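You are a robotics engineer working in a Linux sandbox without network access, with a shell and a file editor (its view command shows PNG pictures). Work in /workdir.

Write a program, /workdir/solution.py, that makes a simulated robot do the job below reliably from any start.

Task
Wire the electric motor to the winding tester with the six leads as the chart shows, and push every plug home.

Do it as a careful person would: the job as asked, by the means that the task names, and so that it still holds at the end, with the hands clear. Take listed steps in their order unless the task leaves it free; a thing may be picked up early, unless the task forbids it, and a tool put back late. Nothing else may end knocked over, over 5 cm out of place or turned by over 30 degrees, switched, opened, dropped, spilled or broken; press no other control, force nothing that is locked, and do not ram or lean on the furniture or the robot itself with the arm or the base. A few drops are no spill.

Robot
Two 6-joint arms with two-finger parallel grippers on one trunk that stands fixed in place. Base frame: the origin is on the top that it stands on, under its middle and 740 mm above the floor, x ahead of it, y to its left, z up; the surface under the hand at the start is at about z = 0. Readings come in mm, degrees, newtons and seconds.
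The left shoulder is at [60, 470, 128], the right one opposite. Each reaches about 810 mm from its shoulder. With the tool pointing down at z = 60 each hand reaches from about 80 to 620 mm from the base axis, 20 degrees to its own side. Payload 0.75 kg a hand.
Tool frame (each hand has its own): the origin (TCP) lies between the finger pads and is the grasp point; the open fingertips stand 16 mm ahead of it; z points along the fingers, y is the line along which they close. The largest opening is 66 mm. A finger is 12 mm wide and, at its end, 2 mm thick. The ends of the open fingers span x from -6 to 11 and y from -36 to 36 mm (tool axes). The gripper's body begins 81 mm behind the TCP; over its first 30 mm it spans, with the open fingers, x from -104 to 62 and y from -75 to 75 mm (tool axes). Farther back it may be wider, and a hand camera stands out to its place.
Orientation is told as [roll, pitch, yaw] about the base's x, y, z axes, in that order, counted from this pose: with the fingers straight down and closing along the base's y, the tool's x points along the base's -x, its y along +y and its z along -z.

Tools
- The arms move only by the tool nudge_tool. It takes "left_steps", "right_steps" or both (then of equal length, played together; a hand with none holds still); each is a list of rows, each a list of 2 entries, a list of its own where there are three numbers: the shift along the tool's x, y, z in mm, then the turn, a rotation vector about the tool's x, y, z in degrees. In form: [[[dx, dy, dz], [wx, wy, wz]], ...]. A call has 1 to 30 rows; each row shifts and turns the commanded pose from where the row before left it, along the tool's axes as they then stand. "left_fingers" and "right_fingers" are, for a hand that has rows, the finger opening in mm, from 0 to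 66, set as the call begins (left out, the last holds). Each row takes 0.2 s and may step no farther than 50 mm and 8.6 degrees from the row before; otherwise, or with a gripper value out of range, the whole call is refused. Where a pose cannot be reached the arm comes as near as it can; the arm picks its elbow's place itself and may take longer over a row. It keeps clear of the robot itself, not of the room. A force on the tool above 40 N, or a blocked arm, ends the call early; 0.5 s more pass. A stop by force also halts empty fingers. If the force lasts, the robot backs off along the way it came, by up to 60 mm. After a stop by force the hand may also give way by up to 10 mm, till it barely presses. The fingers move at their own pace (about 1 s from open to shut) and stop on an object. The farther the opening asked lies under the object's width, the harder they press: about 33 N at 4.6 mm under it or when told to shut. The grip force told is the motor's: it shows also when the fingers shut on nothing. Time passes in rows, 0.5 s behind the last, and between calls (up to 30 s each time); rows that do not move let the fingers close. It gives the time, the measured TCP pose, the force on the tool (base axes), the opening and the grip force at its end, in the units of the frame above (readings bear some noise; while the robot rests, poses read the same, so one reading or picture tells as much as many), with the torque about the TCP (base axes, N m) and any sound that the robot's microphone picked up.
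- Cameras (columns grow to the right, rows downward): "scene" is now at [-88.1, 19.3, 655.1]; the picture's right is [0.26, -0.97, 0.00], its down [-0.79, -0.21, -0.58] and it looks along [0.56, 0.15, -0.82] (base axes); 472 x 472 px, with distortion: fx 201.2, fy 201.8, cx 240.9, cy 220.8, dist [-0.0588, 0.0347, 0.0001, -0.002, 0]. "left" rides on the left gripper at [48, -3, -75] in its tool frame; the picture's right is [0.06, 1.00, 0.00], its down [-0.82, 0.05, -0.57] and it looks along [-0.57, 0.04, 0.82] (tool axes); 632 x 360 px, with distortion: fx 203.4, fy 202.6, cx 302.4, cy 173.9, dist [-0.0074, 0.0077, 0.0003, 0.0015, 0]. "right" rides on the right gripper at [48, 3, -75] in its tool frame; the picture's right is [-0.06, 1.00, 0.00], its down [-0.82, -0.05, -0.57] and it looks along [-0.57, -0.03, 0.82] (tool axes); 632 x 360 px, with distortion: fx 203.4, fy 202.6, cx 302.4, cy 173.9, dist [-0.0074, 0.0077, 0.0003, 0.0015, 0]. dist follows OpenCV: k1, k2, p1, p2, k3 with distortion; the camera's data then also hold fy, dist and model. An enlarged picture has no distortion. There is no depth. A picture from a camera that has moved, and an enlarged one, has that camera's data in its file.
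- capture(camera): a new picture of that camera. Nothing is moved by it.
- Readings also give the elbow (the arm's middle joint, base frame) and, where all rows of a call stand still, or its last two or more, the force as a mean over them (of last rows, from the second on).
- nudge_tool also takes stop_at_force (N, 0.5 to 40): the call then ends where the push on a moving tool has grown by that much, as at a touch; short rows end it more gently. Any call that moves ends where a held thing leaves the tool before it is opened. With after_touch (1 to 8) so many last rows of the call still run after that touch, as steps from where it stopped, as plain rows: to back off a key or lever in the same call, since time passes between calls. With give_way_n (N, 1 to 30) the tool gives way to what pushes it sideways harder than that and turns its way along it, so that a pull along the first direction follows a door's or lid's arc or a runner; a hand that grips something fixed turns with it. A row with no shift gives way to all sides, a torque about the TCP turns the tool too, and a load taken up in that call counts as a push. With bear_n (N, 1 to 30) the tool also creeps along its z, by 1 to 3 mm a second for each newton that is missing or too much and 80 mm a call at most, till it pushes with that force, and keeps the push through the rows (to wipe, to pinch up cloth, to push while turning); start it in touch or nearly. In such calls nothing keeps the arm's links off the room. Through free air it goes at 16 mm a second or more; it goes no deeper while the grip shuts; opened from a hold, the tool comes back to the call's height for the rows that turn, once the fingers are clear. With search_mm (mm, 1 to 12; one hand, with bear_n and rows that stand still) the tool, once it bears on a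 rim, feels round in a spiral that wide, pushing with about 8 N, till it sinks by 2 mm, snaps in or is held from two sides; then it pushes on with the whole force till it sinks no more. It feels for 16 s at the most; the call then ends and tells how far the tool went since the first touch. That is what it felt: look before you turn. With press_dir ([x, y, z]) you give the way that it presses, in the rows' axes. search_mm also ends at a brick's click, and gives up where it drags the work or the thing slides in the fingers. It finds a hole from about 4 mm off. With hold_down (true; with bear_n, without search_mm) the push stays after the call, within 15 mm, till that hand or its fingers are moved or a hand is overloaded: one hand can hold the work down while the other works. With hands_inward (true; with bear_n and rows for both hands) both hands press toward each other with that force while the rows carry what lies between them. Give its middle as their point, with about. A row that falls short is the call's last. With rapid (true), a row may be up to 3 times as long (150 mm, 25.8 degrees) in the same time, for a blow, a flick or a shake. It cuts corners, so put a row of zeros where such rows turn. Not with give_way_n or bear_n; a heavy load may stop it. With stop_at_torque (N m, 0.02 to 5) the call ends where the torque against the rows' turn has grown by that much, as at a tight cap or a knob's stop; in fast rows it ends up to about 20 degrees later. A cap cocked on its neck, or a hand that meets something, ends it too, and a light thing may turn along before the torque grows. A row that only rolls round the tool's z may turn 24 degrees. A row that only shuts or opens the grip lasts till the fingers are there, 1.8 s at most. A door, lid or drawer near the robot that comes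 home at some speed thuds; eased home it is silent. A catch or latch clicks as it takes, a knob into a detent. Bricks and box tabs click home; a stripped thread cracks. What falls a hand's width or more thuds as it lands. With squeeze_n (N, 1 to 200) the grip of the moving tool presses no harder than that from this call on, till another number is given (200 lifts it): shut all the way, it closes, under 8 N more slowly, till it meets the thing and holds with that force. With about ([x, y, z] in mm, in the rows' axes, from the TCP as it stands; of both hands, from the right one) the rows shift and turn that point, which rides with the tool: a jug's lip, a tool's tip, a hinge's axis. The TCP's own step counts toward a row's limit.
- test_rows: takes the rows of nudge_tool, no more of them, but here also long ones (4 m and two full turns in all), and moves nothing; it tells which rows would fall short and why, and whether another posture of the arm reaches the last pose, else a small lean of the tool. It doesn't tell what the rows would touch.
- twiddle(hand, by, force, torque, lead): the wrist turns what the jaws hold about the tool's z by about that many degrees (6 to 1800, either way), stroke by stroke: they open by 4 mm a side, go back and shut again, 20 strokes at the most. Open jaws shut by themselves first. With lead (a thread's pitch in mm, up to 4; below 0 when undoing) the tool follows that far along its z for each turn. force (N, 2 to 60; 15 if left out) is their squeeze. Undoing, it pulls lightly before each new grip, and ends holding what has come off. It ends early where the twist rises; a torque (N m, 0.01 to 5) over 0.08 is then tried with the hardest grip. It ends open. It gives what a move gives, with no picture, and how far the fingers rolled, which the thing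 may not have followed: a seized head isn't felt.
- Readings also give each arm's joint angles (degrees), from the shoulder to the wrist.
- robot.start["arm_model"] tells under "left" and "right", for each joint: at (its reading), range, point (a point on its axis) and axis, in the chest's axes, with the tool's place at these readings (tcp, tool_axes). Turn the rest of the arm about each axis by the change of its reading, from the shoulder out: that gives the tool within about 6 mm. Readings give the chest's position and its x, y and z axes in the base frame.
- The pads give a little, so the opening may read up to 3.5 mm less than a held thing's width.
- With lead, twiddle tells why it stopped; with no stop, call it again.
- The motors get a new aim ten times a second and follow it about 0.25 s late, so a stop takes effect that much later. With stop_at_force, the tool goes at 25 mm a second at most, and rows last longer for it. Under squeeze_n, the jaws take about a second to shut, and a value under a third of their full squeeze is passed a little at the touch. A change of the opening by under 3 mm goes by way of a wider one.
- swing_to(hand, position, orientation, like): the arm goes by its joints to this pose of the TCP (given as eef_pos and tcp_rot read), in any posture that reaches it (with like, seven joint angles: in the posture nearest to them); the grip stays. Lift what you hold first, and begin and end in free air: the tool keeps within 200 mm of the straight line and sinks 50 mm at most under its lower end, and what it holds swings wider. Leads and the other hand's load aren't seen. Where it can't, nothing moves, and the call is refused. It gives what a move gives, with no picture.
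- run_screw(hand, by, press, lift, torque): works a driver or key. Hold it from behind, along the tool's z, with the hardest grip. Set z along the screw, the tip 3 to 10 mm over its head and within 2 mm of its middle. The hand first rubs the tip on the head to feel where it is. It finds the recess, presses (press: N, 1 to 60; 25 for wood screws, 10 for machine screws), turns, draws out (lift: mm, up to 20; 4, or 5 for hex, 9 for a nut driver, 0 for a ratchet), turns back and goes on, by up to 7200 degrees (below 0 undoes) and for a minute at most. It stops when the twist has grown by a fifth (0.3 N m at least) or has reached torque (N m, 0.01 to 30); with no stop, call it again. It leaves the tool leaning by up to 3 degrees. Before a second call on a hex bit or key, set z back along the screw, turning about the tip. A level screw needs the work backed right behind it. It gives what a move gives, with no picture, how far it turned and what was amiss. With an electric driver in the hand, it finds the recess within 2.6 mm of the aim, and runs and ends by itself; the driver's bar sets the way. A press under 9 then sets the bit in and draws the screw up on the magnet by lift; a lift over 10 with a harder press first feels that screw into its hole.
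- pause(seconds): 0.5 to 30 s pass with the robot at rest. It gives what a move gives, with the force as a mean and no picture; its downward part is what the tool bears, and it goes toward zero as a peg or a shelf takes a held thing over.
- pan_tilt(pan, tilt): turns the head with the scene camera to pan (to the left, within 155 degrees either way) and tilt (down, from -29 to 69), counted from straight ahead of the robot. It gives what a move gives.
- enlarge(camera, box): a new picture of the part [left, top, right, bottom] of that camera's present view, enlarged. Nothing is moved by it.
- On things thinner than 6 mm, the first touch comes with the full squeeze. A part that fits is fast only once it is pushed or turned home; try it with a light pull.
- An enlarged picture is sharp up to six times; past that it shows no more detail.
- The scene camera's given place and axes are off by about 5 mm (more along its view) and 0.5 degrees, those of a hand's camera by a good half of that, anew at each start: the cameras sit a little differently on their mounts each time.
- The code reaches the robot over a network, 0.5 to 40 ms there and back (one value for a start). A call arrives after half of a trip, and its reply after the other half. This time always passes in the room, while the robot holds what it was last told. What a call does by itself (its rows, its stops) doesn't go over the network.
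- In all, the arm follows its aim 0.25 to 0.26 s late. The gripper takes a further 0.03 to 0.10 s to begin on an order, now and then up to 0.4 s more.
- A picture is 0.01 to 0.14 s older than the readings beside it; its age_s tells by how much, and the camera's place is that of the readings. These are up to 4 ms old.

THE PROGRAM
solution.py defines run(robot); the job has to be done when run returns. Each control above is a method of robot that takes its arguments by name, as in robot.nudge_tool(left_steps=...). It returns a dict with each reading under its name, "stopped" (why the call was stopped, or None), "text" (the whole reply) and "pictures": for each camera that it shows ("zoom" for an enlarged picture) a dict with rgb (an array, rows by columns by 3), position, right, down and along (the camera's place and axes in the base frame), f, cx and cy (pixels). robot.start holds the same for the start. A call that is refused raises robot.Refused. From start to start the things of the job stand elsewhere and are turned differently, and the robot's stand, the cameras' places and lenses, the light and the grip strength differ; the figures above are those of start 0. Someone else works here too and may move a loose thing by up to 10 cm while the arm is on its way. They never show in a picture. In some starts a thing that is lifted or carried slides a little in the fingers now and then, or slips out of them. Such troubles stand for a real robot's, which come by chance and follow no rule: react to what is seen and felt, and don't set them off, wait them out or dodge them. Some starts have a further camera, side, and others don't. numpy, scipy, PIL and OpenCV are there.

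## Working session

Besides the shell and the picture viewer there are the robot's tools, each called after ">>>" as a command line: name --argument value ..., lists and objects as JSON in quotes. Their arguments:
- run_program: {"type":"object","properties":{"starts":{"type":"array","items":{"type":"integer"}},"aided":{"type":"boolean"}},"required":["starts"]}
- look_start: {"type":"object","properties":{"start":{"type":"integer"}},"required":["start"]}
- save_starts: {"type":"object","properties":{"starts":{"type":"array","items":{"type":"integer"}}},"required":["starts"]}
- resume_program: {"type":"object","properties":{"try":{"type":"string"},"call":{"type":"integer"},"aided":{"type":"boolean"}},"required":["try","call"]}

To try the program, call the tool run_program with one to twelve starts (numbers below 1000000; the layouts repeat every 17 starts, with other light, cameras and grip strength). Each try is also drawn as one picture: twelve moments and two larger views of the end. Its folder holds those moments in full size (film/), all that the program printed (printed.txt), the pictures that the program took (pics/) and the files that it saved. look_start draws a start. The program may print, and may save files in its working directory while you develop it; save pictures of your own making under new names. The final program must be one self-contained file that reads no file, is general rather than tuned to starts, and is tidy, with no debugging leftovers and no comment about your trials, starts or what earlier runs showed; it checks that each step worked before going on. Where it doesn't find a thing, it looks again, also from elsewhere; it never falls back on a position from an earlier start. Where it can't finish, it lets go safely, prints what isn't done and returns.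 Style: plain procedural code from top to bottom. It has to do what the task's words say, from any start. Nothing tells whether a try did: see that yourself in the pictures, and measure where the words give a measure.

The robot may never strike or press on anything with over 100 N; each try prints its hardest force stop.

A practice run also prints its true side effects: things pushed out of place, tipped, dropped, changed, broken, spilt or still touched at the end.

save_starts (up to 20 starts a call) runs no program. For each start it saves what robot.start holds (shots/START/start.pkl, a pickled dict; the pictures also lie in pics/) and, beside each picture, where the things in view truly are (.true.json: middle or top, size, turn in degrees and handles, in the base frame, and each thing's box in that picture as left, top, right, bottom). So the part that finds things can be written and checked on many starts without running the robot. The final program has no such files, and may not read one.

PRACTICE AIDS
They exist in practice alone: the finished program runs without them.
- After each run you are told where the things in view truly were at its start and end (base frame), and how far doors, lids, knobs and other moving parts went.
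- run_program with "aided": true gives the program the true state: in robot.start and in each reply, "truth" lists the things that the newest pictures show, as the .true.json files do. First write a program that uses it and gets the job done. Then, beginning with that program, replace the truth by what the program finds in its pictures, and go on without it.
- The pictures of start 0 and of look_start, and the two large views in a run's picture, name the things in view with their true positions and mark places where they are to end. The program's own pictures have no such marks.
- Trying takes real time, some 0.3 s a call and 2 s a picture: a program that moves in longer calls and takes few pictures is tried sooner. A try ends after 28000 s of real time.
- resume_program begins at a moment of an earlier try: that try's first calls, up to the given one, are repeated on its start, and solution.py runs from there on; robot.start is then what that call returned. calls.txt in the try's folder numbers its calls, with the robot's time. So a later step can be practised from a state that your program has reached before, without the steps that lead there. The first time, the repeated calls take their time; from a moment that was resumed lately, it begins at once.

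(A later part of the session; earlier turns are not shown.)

View /workdir/v/a.png

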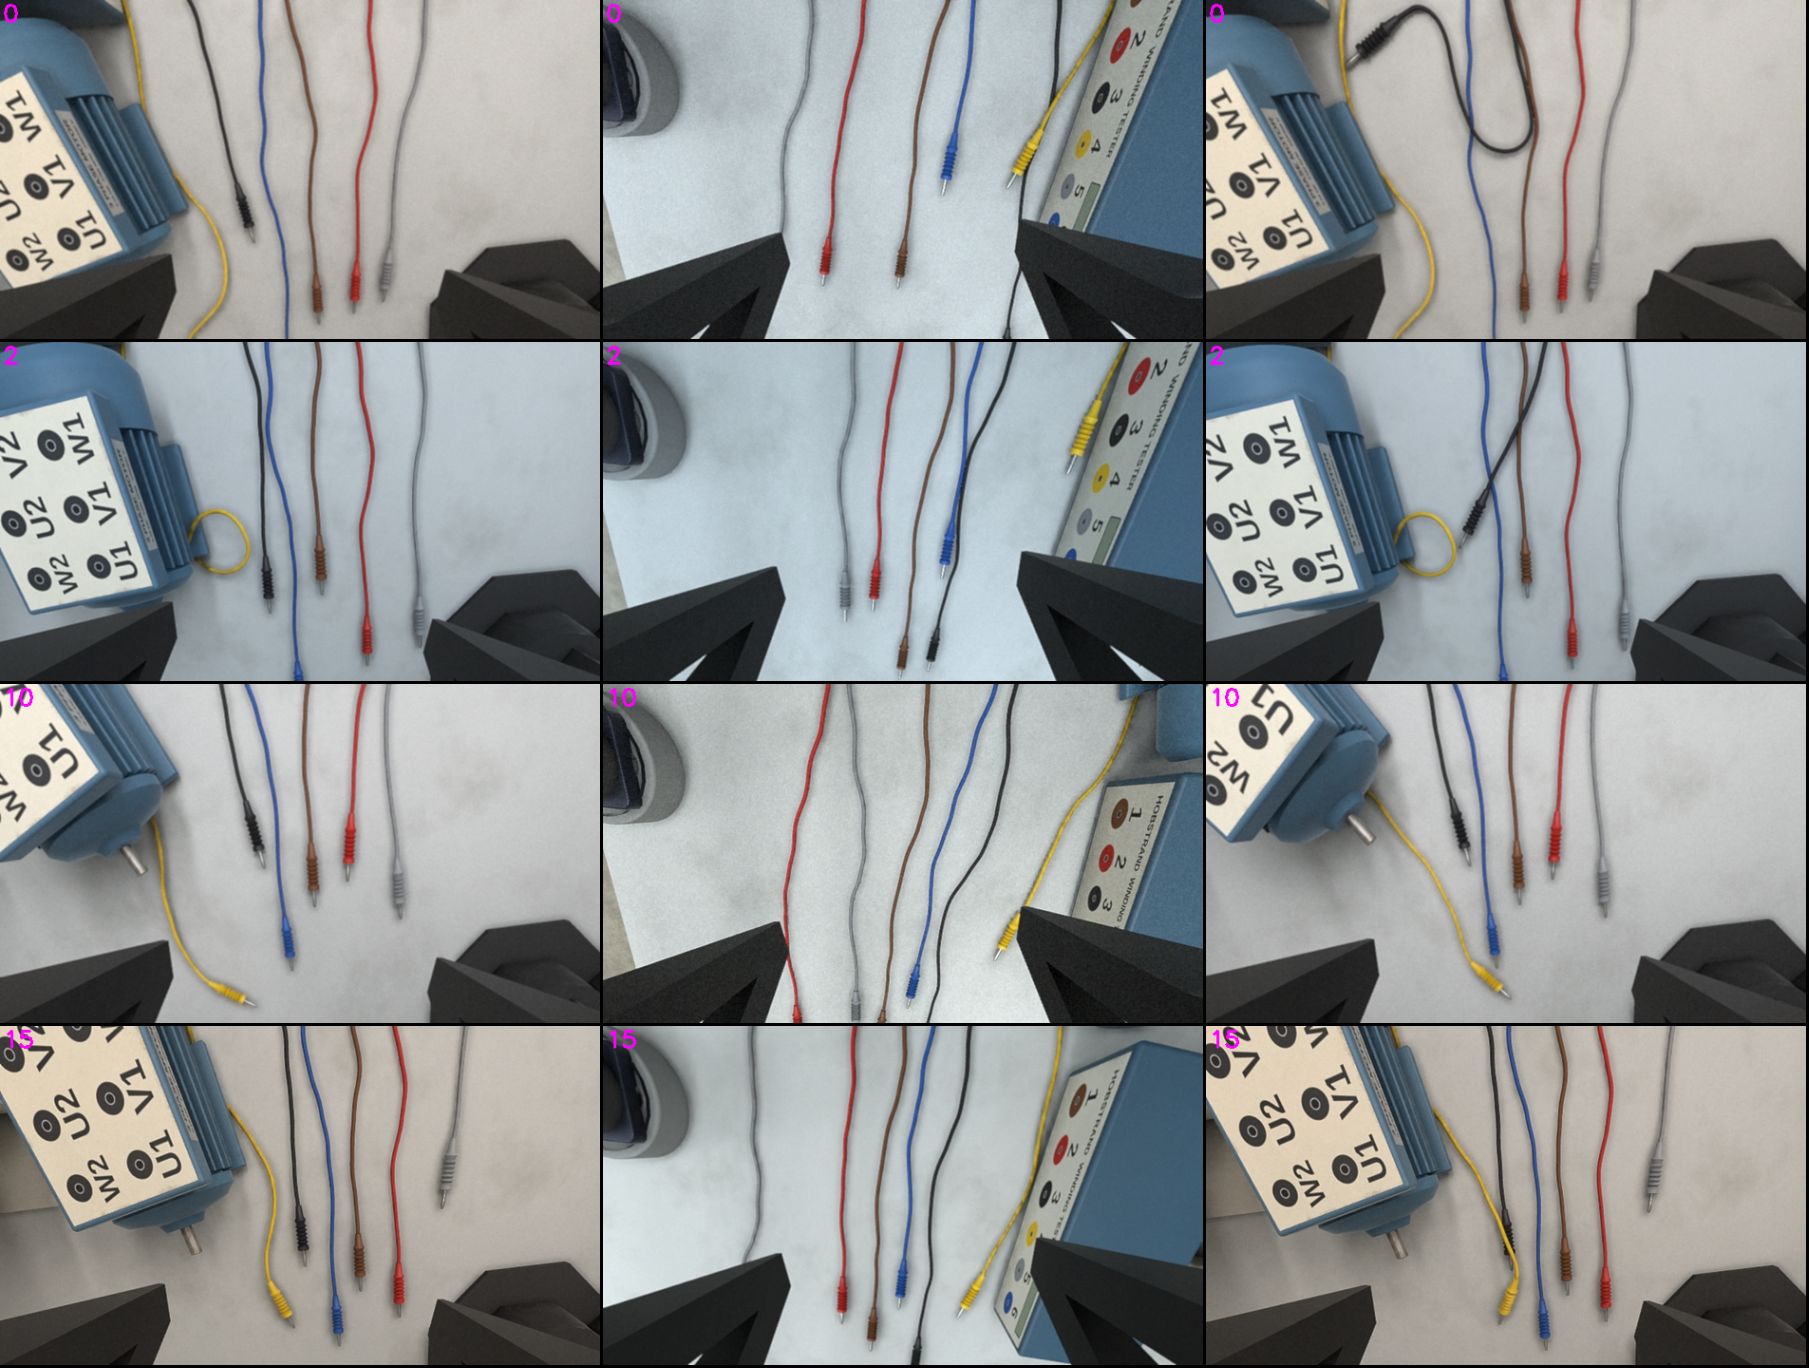

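```bash
cd /workdir && wc -l src/*.py && ls runs | tail -30
```

```text
  202 src/p1_arm.py
  174 src/p2_face.py
  100 src/p3_calib.py
  141 src/p4_room.py
  158 src/p5_plug.py
  148 src/p6_pick.py
  156 src/p7_insert.py
   79 src/p8_job.py
 1158 total
009_start7
009_start8
009_start9
010_start12
010_start13
010_start14
010_start15
010_start16
011_start1
012_start1
013_start1
014_start1
015_start1
015_start3
015_start7
016_start1
017_start1
018_start1
019_start0
019_start2
019_start5
019_start9
020_start0
020_start2
020_start5
020_start9
021_start0
021_start10
021_start15
021_start2
```

```bash
cd /workdir && cat src/p1_arm.py src/p2_face.py
```

```text
"""Wire the motor to the winding tester. Lengths are in mm, angles in degrees."""
from itertools import product

import cv2
import numpy as np
from scipy.optimize import least_squares

UP = np.array([0., 0., 1.])
JOINTS = [0, 1, 3, 4, 5, 6]
LEAN = 11.31                           # of the upper arm when the shoulder reads zero
CAMERA = np.array([48., 0., -75.])     # tool frame
TIP = np.array([9.6, 0., 16.])         # leading corner of the fingertips, tool frame


# ---------------------------------------------------------------- geometry

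def unit(v):
    return np.asarray(v, float) / np.linalg.norm(v)


def score_of(trial):
    return trial[0]


def turn(vector):
    return cv2.Rodrigues(np.radians(np.asarray(vector, float)))[0]


def turn_of(matrix):
    return np.degrees(cv2.Rodrigues(matrix)[0].ravel())


def about_y(angle):
    c, s = np.cos(np.radians(angle)), np.sin(np.radians(angle))
    return np.array([[c, 0, s], [0, 1, 0], [-s, 0, c]])


def about_z(angle):
    c, s = np.cos(np.radians(angle)), np.sin(np.radians(angle))
    return np.array([[c, -s, 0], [s, c, 0], [0, 0, 1]])


def heading(v):
    return np.degrees(np.arctan2(v[1], v[0]))


def turn_onto(a, b):
    """The least turn that brings one direction onto another."""
    axis = np.cross(a, b)
    return turn(axis * np.degrees(np.arctan2(np.linalg.norm(axis), a @ b)) / (np.linalg.norm(axis) + 1e-12))


def tool_axes(yaw, tilt, lean=0.):
    """Fingers down, tilted forward along the heading yaw and leant about that heading."""
    return about_z(yaw) @ turn([lean, 0, 0]) @ about_y(180 - tilt)


def links(arm, q):
    """The tool's place and axes, and a point on and the direction of each joint's axis."""
    upper, fore, hand = arm["lengths"]
    a = about_z(q[0])
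    b = a @ about_y(q[1] + q[2])
    c = b @ about_z(q[3])
    axes = c @ about_y(q[4]) @ about_z(q[5])
    elbow = arm["shoulder"] + upper * (a @ about_y(q[1] + LEAN))[:, 2]
    wrist = elbow + fore * b[:, 2]
    return (wrist + hand * axes[:, 2], axes,
            np.array([arm["shoulder"], arm["shoulder"], elbow, wrist, wrist, wrist]),
            np.array([a[:, 2], a[:, 1], a[:, 1], b[:, 2], c[:, 1], axes[:, 2]]))


def forward(arm, q):
    return links(arm, q)[:2]


def postures(arm, place, axes):
    """The joint angles that give a pose, whatever the joints' ranges."""
    upper, fore, hand = arm["lengths"]
    d = place - hand * axes[:, 2] - arm["shoulder"]
    r = np.linalg.norm(d)
    if not 60 < r < upper + fore - 0.1:
        return []
    slope = np.degrees(np.arctan2(np.hypot(d[0], d[1]), d[2]))
    first = slope - np.degrees(np.arccos((upper**2 + r**2 - fore**2) / (2 * upper * r))) - LEAN
    second = slope + np.degrees(np.arccos((fore**2 + r**2 - upper**2) / (2 * fore * r)))
    w = (about_z(heading(d)) @ about_y(second)).T @ axes
    return [np.array([heading(d), first, second - first, heading(s * w[:2, 2]),
                      s * np.degrees(np.arccos(np.clip(w[2, 2], -1, 1))),
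                      heading([-s * w[2, 0], s * w[2, 1]])]) for s in (1, -1)]


def nearest_posture(arm, place, axes, near):
    found = [near + (q - near + 180) % 360 - 180 for q in postures(arm, place, axes)]
    return min(found, key=lambda q: np.abs(q - near).sum(), default=None)


def joint_room(arm, q):
    """How far a true posture stays from the joints' ends and from a stretched wrist."""
    read = q - arm["offset"]
    return min((read - arm["range"][:, 0]).min(), (arm["range"][:, 1] - read).min(), q[4] - 15)


def inverse(arm, place, axes, room=3.):
    found = postures(arm, place, axes)
    if not found:
        return None
    q = (found[0] - arm["offset"] + 180) % 360 - 180 + arm["offset"]
    return q if joint_room(arm, q) >= room else None


# ---------------------------------------------------------------- the arms

def make_arm(robot, name):
    model = robot.start["arm_model"][name]
    points = np.array(model["point"]) + robot.start["chest position"]
    ends = [points[1], points[3], points[5], np.add(model["tcp"], robot.start["chest position"])]
    side = 1 if name == "left" else -1
    arm = dict(robot=robot, name=name, side=side, shoulder=points[1],
               lengths=np.round(np.linalg.norm(np.diff(ends, axis=0), axis=1)),
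               range=np.array(model["range"])[JOINTS], signs=np.array([-side, 1, 1, -side, 1, -side]),
               offset=np.zeros(6), mount=np.zeros(6), heard="")
    take_readings(arm, robot.start)
    arm["aim"] = aim_for(arm, arm["read"], 0)
    return arm


def take_readings(arm, reply):
    name = arm["name"]
    roll, pitch, yaw = reply[name + "_tcp_rot"]
    arm["read pose"] = (np.array(reply[name + "_eef_pos"]),
                        about_z(yaw) @ about_y(pitch) @ turn([roll, 0, 0]) @ about_y(180))
    angles = np.array(reply[name + "_joint angles"])[JOINTS] * arm["signs"]
    finer = nearest_posture(arm, *arm["read pose"], angles)
    arm["read"] = angles if finer is None or np.abs(finer - angles).max() > 2 else finer
    arm["force"] = np.array(reply[name + "_ft_force"])
    arm["width"] = reply[name + "_grip_width"]
    arm["heard"] += str(reply.get("heard", ""))


def posture(arm):
    return arm["read"] + arm["offset"]


def pose(arm):
    return forward(arm, posture(arm))


def friction_band(arm, q):
    """By how much the aim must lead each joint, moving down and moving up, against sag and friction."""
    _, axes, points, _ = links(arm, q)
    middles = np.array([points[1:3].mean(0), points[2:4].mean(0), points[3] + 85 * axes[:, 2]])
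    load = (middles - points[1]) @ about_z(q[0])[:, 0] @ [0.0078, 0.0078, 0.0088]
    return (np.array([-0.15, -0.28 - 0.28 * load, -0.74, -0.12, -0.2, -0.15]),
            np.array([0.15, 0.33 - 0.08 * load, -0.02, 0.12, 0.2, 0.15]))


def aim_for(arm, q, step):
    """The aim that leaves the arm in the true posture q after a step of its joints."""
    down, up = friction_band(arm, q)
    return q - arm["offset"] + (up + down) / 2 + np.clip(step / 0.05, -1, 1) * (up - down) / 2


def rows_through(arm, aims):
    """Rows that carry the commanded pose through these joint aims."""
    rows = []
    for a, b in zip([arm["aim"]] + aims, aims):
        count = 1
        while True:
            poses = [forward(arm, a + (b - a) * i / count) for i in range(count + 1)]
            steps = np.array([[one[1].T @ (two[0] - one[0]), turn_of(one[1].T @ two[1])]
                              for one, two in zip(poses, poses[1:])])
            if (np.linalg.norm(steps, axis=2) < [49, 8.4]).all():
                break
            count += 1
        rows += steps.tolist()
    return rows


def send(arm, aims, fingers=None, rest=0, **options):
    """Move through joint aims. Tells whether the call ran to its end."""
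    rows = rows_through(arm, aims) + [[[0, 0, 0], [0, 0, 0]]] * rest
    if fingers is not None:
        options[arm["name"] + "_fingers"] = fingers
    for i in range(0, len(rows), 30):
        reply = arm["robot"].nudge_tool(**{arm["name"] + "_steps": rows[i:i + 30]}, **options)
        take_readings(arm, reply)
        if reply["stopped"]:
            print(arm["name"], "hand:", reply["stopped"])
            arm["aim"] = arm["read"].copy()
            return False
    arm["aim"] = aims[-1] if aims else arm["aim"]
    return True


def follow(arm, path, fingers=None, rest=0, free=True):
    """Move through true postures. A miss in free air tells how far the aim is off what it is taken for."""
    aims = [aim_for(arm, q, q - last) for last, q in zip([posture(arm)] + path, path)]
    if not send(arm, aims, fingers, rest):
        return False
    if free:
        arm["aim"] = arm["aim"] - 0.75 * np.clip(path[-1] - posture(arm), -2, 2)
    return True


# ---------------------------------------------------------------- pictures

def camera_of(arm, q, on_tool):
    """The hand camera's true place and axes in a true posture."""
    place, axes = forward(arm, q)
    return dict(at=place + axes @ (on_tool["at"] + arm["mount"][:3]),
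                axes=axes @ turn(arm["mount"][3:]) @ on_tool["axes"])


def camera_on_tool(arm, shot):
    place, axes = arm["read pose"]
    u, _, v = np.linalg.svd(np.c_[shot["right"], shot["down"], shot["along"]])
    return dict(at=axes.T @ (shot["position"] - place), axes=axes.T @ u @ v,
                f=shot["f"], middle=np.array([shot["cx"], shot["cy"]]))


def project(pic, points):
    c = (points - pic["at"]) @ pic["axes"]
    return c[..., :2] / np.maximum(c[..., 2:], 1.) * pic["f"] + pic["middle"]


def scale_at(pic, point):
    return pic["f"] / max((point - pic["at"]) @ pic["axes"][:, 2], 1.)


def picture(arm, target, half_width):
    """An enlarged picture that shows half_width to either side of a place."""
    view = dict(arm["lens"], **camera_of(arm, posture(arm), arm["lens"]))
    size = arm["frame"]
    half = np.clip(half_width * scale_at(view, target), size[0] / 12, size[0] / 2) * size / size[0]
    middle = np.clip(project(view, target), half, size - half)
    box = [int(v) for v in np.r_[middle - half, middle + half]]
    shot = arm["robot"].enlarge(camera=arm["name"], box=box)["pictures"]["zoom"]
    lens = dict(camera_on_tool(arm, shot), at=arm["lens"]["at"], axes=arm["lens"]["axes"])
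    return dict(lens, **camera_of(arm, posture(arm), lens), image=shot["rgb"].astype(np.float32))


def sample(image, pixels, fill):
    pixels = pixels.astype(np.float32)
    return cv2.remap(image, pixels[..., 0], pixels[..., 1], cv2.INTER_LINEAR, borderValue=(fill,) * 3)


def plane_view(pic, middle, right, down, size, scale, image=None):
    """The picture laid onto a plane, and the place of its first pixel."""
    width, height = int(size[0] * scale), int(size[1] * scale)
    corner = middle - (right * (width - 1) + down * (height - 1)) / 2 / scale
    lens = np.array([[pic["f"], 0, pic["middle"][0]], [0, pic["f"], pic["middle"][1]], [0, 0, 1]])
    mapping = lens @ pic["axes"].T @ np.c_[right / scale, down / scale, corner - pic["at"]]
    return cv2.warpPerspective(pic["image"] if image is None else image, mapping, (width, height),
                               flags=cv2.INTER_LINEAR | cv2.WARP_INVERSE_MAP), corner


def find_edges(pic, pixels, normals, gap, reach, contrast):
    """Offsets along the outward normals to edges whose log(inside / outside) is like contrast."""
    n, g = int(np.ceil(2 * reach)), max(2, round(2 * gap))
    t = np.arange(-n - 2 * g, n + 2 * g + 1) / 2
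    lines = sample(pic["image"], pixels[:, None] + normals[:, None] * t[:, None], -1e6)
    lines = cv2.blur(lines, (g | 1, 1))
    inside, outside = lines[:, g:-3 * g], lines[:, 3 * g:-g]
    ratio = np.log(np.maximum(inside, 0) + 8) - np.log(np.maximum(outside, 0) + 8)
    size = np.linalg.norm(contrast, axis=1)[:, None]
    along = np.einsum("ijk,ik->ij", ratio, contrast) / size
    across = np.sqrt(np.maximum((ratio**2).sum(2) - along**2, 0))
    alike = ((np.minimum(inside, outside).min(2) >= 0) & (along > 0.35 * size)
             & (along < 1.7 * size + 0.1) & (across < 0.12 + 0.3 * along))
    slope = np.einsum("ijk,ik->ij", lines[:, 2 * g - 1:-2 * g - 1] - lines[:, 2 * g + 1:1 - 2 * g], contrast)
    score = np.where(alike, slope * np.exp(-0.5 * (t[2 * g:-2 * g] / reach)**2), 0)
    best, rows = np.clip(score.argmax(1), 1, 2 * n - 1), np.arange(len(pixels))
    a, b, c = slope[rows, best - 1], slope[rows, best], slope[rows, best + 1]
    found = (score[rows, best] > 0) & (b >= 0.97 * np.maximum(a, c))
    return t[best + 2 * g] + 0.25 * np.clip((a - c) / np.minimum(a - 2 * b + c, -1e-6), -2, 2), found


def pose_step(pic, points, normals, offsets, found, pivot, tolerance, stiffness, pull):
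    """The shift and turn about pivot that best bring model points onto their edges, and which agree."""
    pixels = project(pic, points)
    moves = list(np.eye(3)) + [np.radians(np.cross(e, points - pivot)) for e in np.eye(3)]
    slopes = np.array([((project(pic, points + m / 100) - pixels) * normals).sum(1) * 100 for m in moves]).T
    step = np.zeros(6)
    for width in tolerance * np.array([4, 2, 1, 1]):
        weights = found / (1 + ((offsets - slopes @ step) / width)**2)**2
        step = np.linalg.solve(slopes.T @ (slopes * weights[:, None]) + stiffness,
                               slopes.T @ (weights * offsets) + stiffness @ pull)
    return step, found & (np.abs(offsets - slopes @ step) < tolerance)


def fit_outline(pic, outline, place, axes, reaches, stiffness):
    """Fit a model's edges (points, directions with the inside on their left, contrasts) to a picture."""
    points, directions, contrast = outline
    total = np.zeros(6)
    for reach in reaches:
        world, scale = place + points @ axes.T, scale_at(pic, place)
        pixels = project(pic, world)
        along = project(pic, world + 0.1 * directions @ axes.T) - pixels
        normals = np.c_[-along[:, 1], along[:, 0]] / (np.linalg.norm(along, axis=1)[:, None] + 1e-9)
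        offsets, found = find_edges(pic, pixels, normals, max(1.5, 0.6 * scale), max(2, reach * scale), contrast)
        step, agree = pose_step(pic, world, normals, offsets, found, place, max(0.7, reach * scale / 4),
                                np.diag(np.repeat(stiffness, 3)), -total)
        place, axes, total = place + step[:3], turn(step[3:]) @ axes, total + step
    return place, axes, agree


# ---------------------------------------------------------------- the two faces with sockets

# A face's axes are right, up and out; its colours are as seen in plain light.
TESTER = dict(name="tester", labels="1 2 3 4 5 6".split(), label_at=25, radius=12., height=43., unrest=(0.5, 0.3, 0.3),
              sockets=np.array([[37. * (i - 2.5), 0, 0] for i in range(6)]), border=(-114, 114, -35, 59),
              axes=np.array([[0., 0, -1], [-1, 0, 0], [0, 1, 0]]), ground=(125, 125, 113), rim=(45, 70, 90),
              plugged={}, discs=[(78, 48, 35), (128, 28, 25), (32, 32, 32), (138, 112, 18), (97, 100, 103), (28, 55, 108)],
              views=[(270, 38, 15), (300, 45, -15), (330, 30, 40)], rolls=(-15, -22, -8, -30, 0, -38, 10, -45), push=16)
MOTOR = dict(name="motor", labels="W2 U2 V2 U1 V1 W1".split(), label_at=-19, radius=8.5, height=146., unrest=(0.7, 0.7, 2),
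             sockets=np.array([[u, v, 0.] for v in (23, -23) for u in (-38, 0, 38)]), border=(-58, 58, -56, 40),
             axes=np.array([[0., 1, 0], [-1, 0, 0], [0, 0, 1]]), ground=(205, 203, 180), rim=(75, 110, 135),
             plugged={}, discs=[(48, 52, 52)] * 6,
             views=[(220, 25, -60), (230, 30, -10), (260, 10, -85)], rolls=(110, 120, 100, 130, 90, 140), push=28)


def face_template(face, scale):
    left, right, bottom, top = face["border"]
    image = np.full((4 * (top - bottom + 8), 4 * (right - left + 8), 3), face["rim"], np.uint8)
    image[16:-16, 16:-16] = face["ground"]
    for (u, v, _), colour, label in zip(face["sockets"], face["discs"], face["labels"]):
        x, y = int(4 * (u - left + 4)), int(4 * (top - v + 4))
        cv2.circle(image, (x, y), int(4 * face["radius"]), colour, -1)
        (width, height), _ = cv2.getTextSize(label, 0, 2.4, 8)
        cv2.putText(image, label, (x - width // 2, y - 4 * face["label_at"] + height // 2 - 3), 0, 2.4, (40,) * 3, 8)
    image = cv2.resize(image.astype(np.float32), None, fx=scale / 4, fy=scale / 4, interpolation=cv2.INTER_AREA)
    return cv2.GaussianBlur(image, (0, 0), 1.5 * scale)


def circle_outline(middle, radius, contrast, count=36):
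    a = np.arange(count) * 2 * np.pi / count
    ring = np.c_[np.cos(a), np.sin(a), 0 * a]
    return middle + radius * ring, np.cross(UP, ring), np.tile(contrast, (count, 1))


def line_outline(start, end, contrast, count=24):
    return (np.linspace(start, end, count + 2)[1:-1], np.tile(unit(np.subtract(end, start)), (count, 1)),
            np.tile(contrast, (count, 1)))


def joined(outlines):
    return [np.vstack(part) for part in zip(*outlines)]


def face_outline(face):
    left, right, bottom, top = face["border"]
    corners = [(left, bottom, 0), (left, top, 0), (right, top, 0), (right, bottom, 0)]
    return joined([circle_outline(socket, face["radius"], np.log(np.divide(colour, face["ground"])))
                   for socket, colour in zip(face["sockets"], face["discs"])]
                  + [line_outline(corners[i - 1], corners[i], np.log(np.divide(face["rim"], face["ground"])))
                     for i in range(4)])


def find_face(pic, face, guess, needed=0.7):
    """Search for a face round a guessed place. Gives its place and axes, or None."""
    scale, trials = 0.4, []
    template = face_template(face, scale)
    image = cv2.GaussianBlur(pic["image"], (0, 0), 1.2 * scale_at(pic, guess))
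    for yaw in range(-30, 31, 6):
        axes = about_z(yaw) @ face["axes"]
        for far in 1.05**np.arange(-7, 8):
            view, corner = plane_view(pic, pic["at"] + (guess - pic["at"]) * far, axes[:, 0], -axes[:, 1],
                                      (520, 380), scale, image)
            _, score, _, (x, y) = cv2.minMaxLoc(cv2.matchTemplate(view, template, cv2.TM_CCOEFF_NORMED))
            shift = [x / scale + 4 - face["border"][0], -y / scale - 4 - face["border"][3], 0]
            trials.append((score, corner + axes @ shift, axes))
    for _, place, axes in sorted(trials, key=score_of, reverse=True)[:6]:
        place, axes, agree = fit_outline(pic, face_outline(face), place, axes, (6, 6, 4, 3, 2, 1.2, 1.2), (0.01, 0.05))
        if agree.mean() > needed:
            return place, axes
    return None
```

```bash
cd /workdir && cat src/p3_calib.py src/p4_room.py
```

```text
# ---------------------------------------------------------------- calibration

def face_marks(face, place, axes):
    left, right, bottom, top = face["border"]
    corners = [(u, v, 0) for u in (left, right) for v in (bottom, top)]
    return place + np.vstack([face["sockets"], corners]) @ axes.T


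def sighting(arm, pic, face, place, axes):
    """What a picture of a face tells: the pixels of its marks in one posture."""
    return dict(arm=arm, face=face, read=arm["read"].copy(), f=pic["f"], middle=pic["middle"],
                pixels=project(pic, face_marks(face, place, axes)))


def sighting_miss(seen, wobble=0.):
    arm, face = seen["arm"], seen["face"]
    view = dict(seen, **camera_of(arm, seen["read"] + arm["offset"] + wobble, arm["lens"]))
    return (project(view, face_marks(face, face["place"], face["turned"])) - seen["pixels"]).ravel()


def calibrate(arms, sightings):
    """Fit the joints' offsets, the cameras' mounts and the faces' poses to all sightings."""
    weights = []
    for seen in sightings:
        slopes = np.array([sighting_miss(seen, w) - sighting_miss(seen)
                           for w in np.diag([0.05, 0.07, 0.07, 0.15, 0.15, 0.15])])
        weights.append(np.linalg.inv(np.linalg.cholesky(slopes.T @ slopes + 0.2**2 * np.eye(slopes.shape[1]))))

    def misses(x):
        found = []
        for arm, part in zip(arms, x[:24].reshape(2, 12)):
            arm["offset"], arm["mount"] = part[:6].copy(), part[6:].copy()
            found.append(part / [2, 0.7, 0.7, 4, 3, 3, 3.5, 3.5, 3.5, 0.3, 0.3, 0.3])
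        for face, part in zip((MOTOR, TESTER), x[24:].reshape(2, 6)):
            face["place"], face["turned"] = part[:3].copy(), about_z(part[5]) @ turn([*part[3:5], 0]) @ face["axes"]
            found.append(np.r_[part[2] - face["height"] - 0.8 * np.hypot(*part[3:5]), part[3:5]] / face["unrest"])
        return np.concatenate(found + [w @ sighting_miss(seen) for w, seen in zip(weights, sightings)])

    start = np.concatenate([np.r_[arm["offset"], arm["mount"]] for arm in arms]
                           + [np.r_[face["place"], 0.1, 0.1, face_yaw(face)] for face in (MOTOR, TESTER)])
    return np.std(misses(least_squares(misses, start, max_nfev=20).x))


def face_yaw(face):
    return heading(face["turned"][:, 0]) + 90


def view_posture(arm, target, distance, tilt, yaw):
    """A posture that shows the target in the part of the picture that the fingers leave free."""
    axes = tool_axes(yaw, tilt)
    return inverse(arm, target - distance * axes @ about_y(-9)[:, 2] - axes @ CAMERA, axes)


def sight_face(arm, face, target, distance, tilt, yaw, half_width):
    if not travel(arm, view_posture(arm, target, distance, tilt, yaw)):
        return []
    pic = picture(arm, target, half_width)
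    found = find_face(pic, face, target)
    if found is None:
        return []
    face["place"], face["turned"] = found
    return [sighting(arm, pic, face, *found)]


def park(arm):
    return travel(arm, inverse(arm, np.array([270., 420 * arm["side"], 320]), tool_axes(-20 * arm["side"], 0)))


def survey(left, right):
    """Find the motor and the tester, and calibrate both arms on them."""
    sightings = []
    park(right)
    for arm, own, other, middle, far, views in (
            (left, MOTOR, TESTER, (470, 180), (400, 25, -45), [(230, 45, 5), (240, 25, -85), (240, 20, -25), (380, 35, -35)]),
            (right, TESTER, MOTOR, (410, -50), (450, 35, 40), [(280, 50, 35), (300, 45, -10), (330, 30, 15), (330, 45, 55)])):
        for shift in ((0, 0), (-90, 0), (0, 110), (0, -110), (70, 0), (-90, 110), (-90, -110)):
            sightings += sight_face(arm, own, np.r_[np.add(middle, shift), own["height"]], *far, 300)
            if "place" in own:
                break
        else:
            return False
        guess = other.get("place", own["place"] + [-65, -245, 0])
        for face, view in zip((own, own, own, other), views):
            target = np.r_[(own["place"] if face is own else guess)[:2], face["height"]]
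            sightings += sight_face(arm, face, target, *view, 150 if face is MOTOR else 200)
        park(arm)
    miss = calibrate([left, right], sightings)
    print("   calibration", len(sightings), miss)
    note_surroundings()
    return True


def make_arms(robot):
    arms = make_arm(robot, "left"), make_arm(robot, "right")
    for arm in arms:
        shot = robot.start["pictures"][arm["name"]]
        arm["lens"], arm["frame"] = camera_on_tool(arm, shot), np.array(shot["rgb"].shape[1::-1], float)
    return arms


# ---------------------------------------------------------------- keeping clear

def box_points(xs, ys, zs, step=16):
    grids = [np.linspace(a, b, int(np.ceil(abs(b - a) / step)) + 1) for a, b in (xs, ys, zs)]
    return np.array(np.meshgrid(*grids)).reshape(3, -1).T


HAND = np.vstack([box_points((-25, 18), (-75, 75), (-98, -72)), box_points((-65, 12), (-28, 28), (-140, -108)),
                  box_points((-112, -65), (-21, 21), (-138, -97)), box_points((38, 62), (-8, 8), (-90, -70)),
                  box_points((-30, 30), (-35, 35), (-220, -140), 30)])
FINGER = np.array([(x, y, z) for z, xs, thick in ((16, (0, 9.6), 2), (2, (-6, 14), 7), (-18, (-14, 20), 13),
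                                                  (-40, (-24, 27), 20), (-60, (-22, 22), 20))
                   for x in xs for y in (0, thick)])
# Boxes round the devices, in their faces' axes: left, right, bottom, top, back, front.
BULK = [(TESTER, (-120, 120, -43, 67, -110, 0)), (MOTOR, (-62, 62, -60, 44, -40, 0)),
        (MOTOR, (-78, 105, -72, 52, -146, -45)), (MOTOR, (-78, 105, -52, 32, -146, -21)),
        (MOTOR, (-106, -78, -17, -3, -90, -76))]
ROOM = dict(place=np.zeros(3), turned=np.eye(3))
SURROUNDINGS = [(ROOM, (-500, 1000, 578, 1000, 0, 1000))]      # the nearest that the side wall can be
LEAD = 470.                            # how far apart a lead's plugs may be taken


def note_surroundings():
    """Put boxes round the side wall, the chart and the poster, which belong to the motor's workplace."""
    x, y, _ = MOTOR["place"]
    SURROUNDINGS[:] = [(ROOM, box) for box in ((-500, 1000, max(578, y + 390), 1000, 0, 1000),
                                               (x + 80, 1000, y - 500, y + 70, 0, 450),
                                               (x - 40, 1000, -1000, y - 660, 0, 450))]


def hand_points(opening):
    finger = FINGER + [0, opening / 2, 0]
    return np.vstack([HAND, finger, finger * [1, -1, 1]])


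def plugged_bulk(length):
    return [(face, (u - 7, u + 7, v - 7, v + 7, 0, length))
            for face in (TESTER, MOTOR) for u, v, _ in face["sockets"][list(face["plugged"])]]


def room_at(points, bulk):
    """The least distance from these points to the boxes."""
    least = np.inf
    for face, box in bulk:
        if "place" not in face:
            continue
        local = (points - face["place"]) @ face["turned"]
        beyond = np.maximum(np.array(box[::2]) - local, local - box[1::2])
        least = min(least, (np.linalg.norm(np.maximum(beyond, 0), axis=1) + np.minimum(beyond.max(1), 0)).min())
    return least


def hand_room(place, axes, opening):
    """How far the hand stays from the devices, the plugs in them and the surroundings."""
    return room_at(place + hand_points(opening) @ axes.T, BULK + SURROUNDINGS + plugged_bulk(50))


def arm_room(arm, q):
    """How far the arm's links stay from the devices and the surroundings."""
    elbow, wrist = links(arm, q)[2][2:4]
    bend = arm["shoulder"] + 300 * (about_z(q[0]) @ about_y(q[1]))[:, 2]
    return min(room_at(bend[None], SURROUNDINGS) - 58, room_at(np.linspace(elbow, wrist, 6), BULK + SURROUNDINGS) - 42)


def reachable(arm, place, axes, opening, margin):
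    """Whether the arm can take a pose and leave a margin round the hand."""
    q = inverse(arm, place, axes, 4)
    return q is not None and arm_room(arm, q) > 0 and hand_room(place, axes, opening) > margin


def room(arm, q, opening):
    """The room that the hand and a plug in it have, to the table too; that of the arm; and the slack of a fixed lead."""
    place, axes = forward(arm, q)
    points, slack = hand_points(opening), np.inf
    if "plug" in arm:
        tip, way = arm["plug"]
        points = np.vstack([points, tip, tip - 62 * way])
        if arm["anchor"] is not None:
            slack = LEAD - np.linalg.norm(place + axes @ points[-1] - arm["anchor"])
    points = place + points @ axes.T
    return np.array([min(room_at(points, BULK + SURROUNDINGS + plugged_bulk(50)), points[:, 2].min()), arm_room(arm, q), slack])


def shifted(arm, q, shift):
    place, axes = forward(arm, q)
    return nearest_posture(arm, place + shift, axes, q)


def straight(arm, start, goal, step=25):
    """Postures along the straight line between two postures."""
    (a, a_axes), (b, b_axes) = forward(arm, start), forward(arm, goal)
    whole = turn_of(b_axes @ a_axes.T)
    count, path = int(max(np.linalg.norm(b - a) / step, np.linalg.norm(whole) / 8)) + 1, [start]
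    for part in np.arange(1, count + 1) / count:
        path.append(nearest_posture(arm, a + part * (b - a), turn(part * whole) @ a_axes, path[-1]))
    return path[1:]


def route(arm, goal, opening):
    """The lowest way up, across and down that keeps clear of everything and doesn't stretch a lead."""
    start = posture(arm)
    if (room(arm, goal, opening) < (0, 0, -25)).any():
        return None
    needed = np.minimum((25, 0, 0), np.minimum(room(arm, start, opening), room(arm, goal, opening)) - 2)
    inward = [0 * UP]
    if "plug" in arm and arm["anchor"] is not None:
        inward += [far * unit((arm["anchor"] - pose(arm)[0]) * [0, 1, 0]) for far in (60, 130)]
    for up, down in sorted(product((0, 40, 90, 160, 240), repeat=2), key=sum):
        for aside in inward:
            corners = [start, shifted(arm, start, up * UP + aside), shifted(arm, goal, down * UP), goal]
            if any(q is None or joint_room(arm, q) < min(0, joint_room(arm, start)) for q in corners):
                continue
            if all((room(arm, q, opening) >= needed).all() for a, b in zip(corners, corners[1:])
                   for q in np.linspace(a, b, int(np.abs(b - a).max() / 3) + 2)):
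                return (straight(arm, start, corners[1], 35) if up else []) + [corners[1], corners[2]][bool(up):] \
                    + (straight(arm, corners[2], goal, 35) if down else [])
    return None


def travel(arm, goal, fingers=None):
    path = None if goal is None else route(arm, goal, max(arm["width"], fingers or 0))
    return path is not None and follow(arm, path, fingers, rest=1)


def slide(arm, place, axes, step=20, **options):
    """Move the tool along a straight line."""
    goal = nearest_posture(arm, place, axes, posture(arm))
    return goal is not None and follow(arm, straight(arm, posture(arm), goal, step), **options)


def settle(arm, place, axes, point, way, tolerance):
    """Slide to a pose until a point of the tool is on its line along way, correcting what friction leaves."""
    for _ in range(4):
        if not slide(arm, place, axes):
            return False
        now, now_axes = pose(arm)
        if np.linalg.norm(np.cross(now + now_axes @ point - place - axes @ point, way)) < tolerance:
            break
    return True
```

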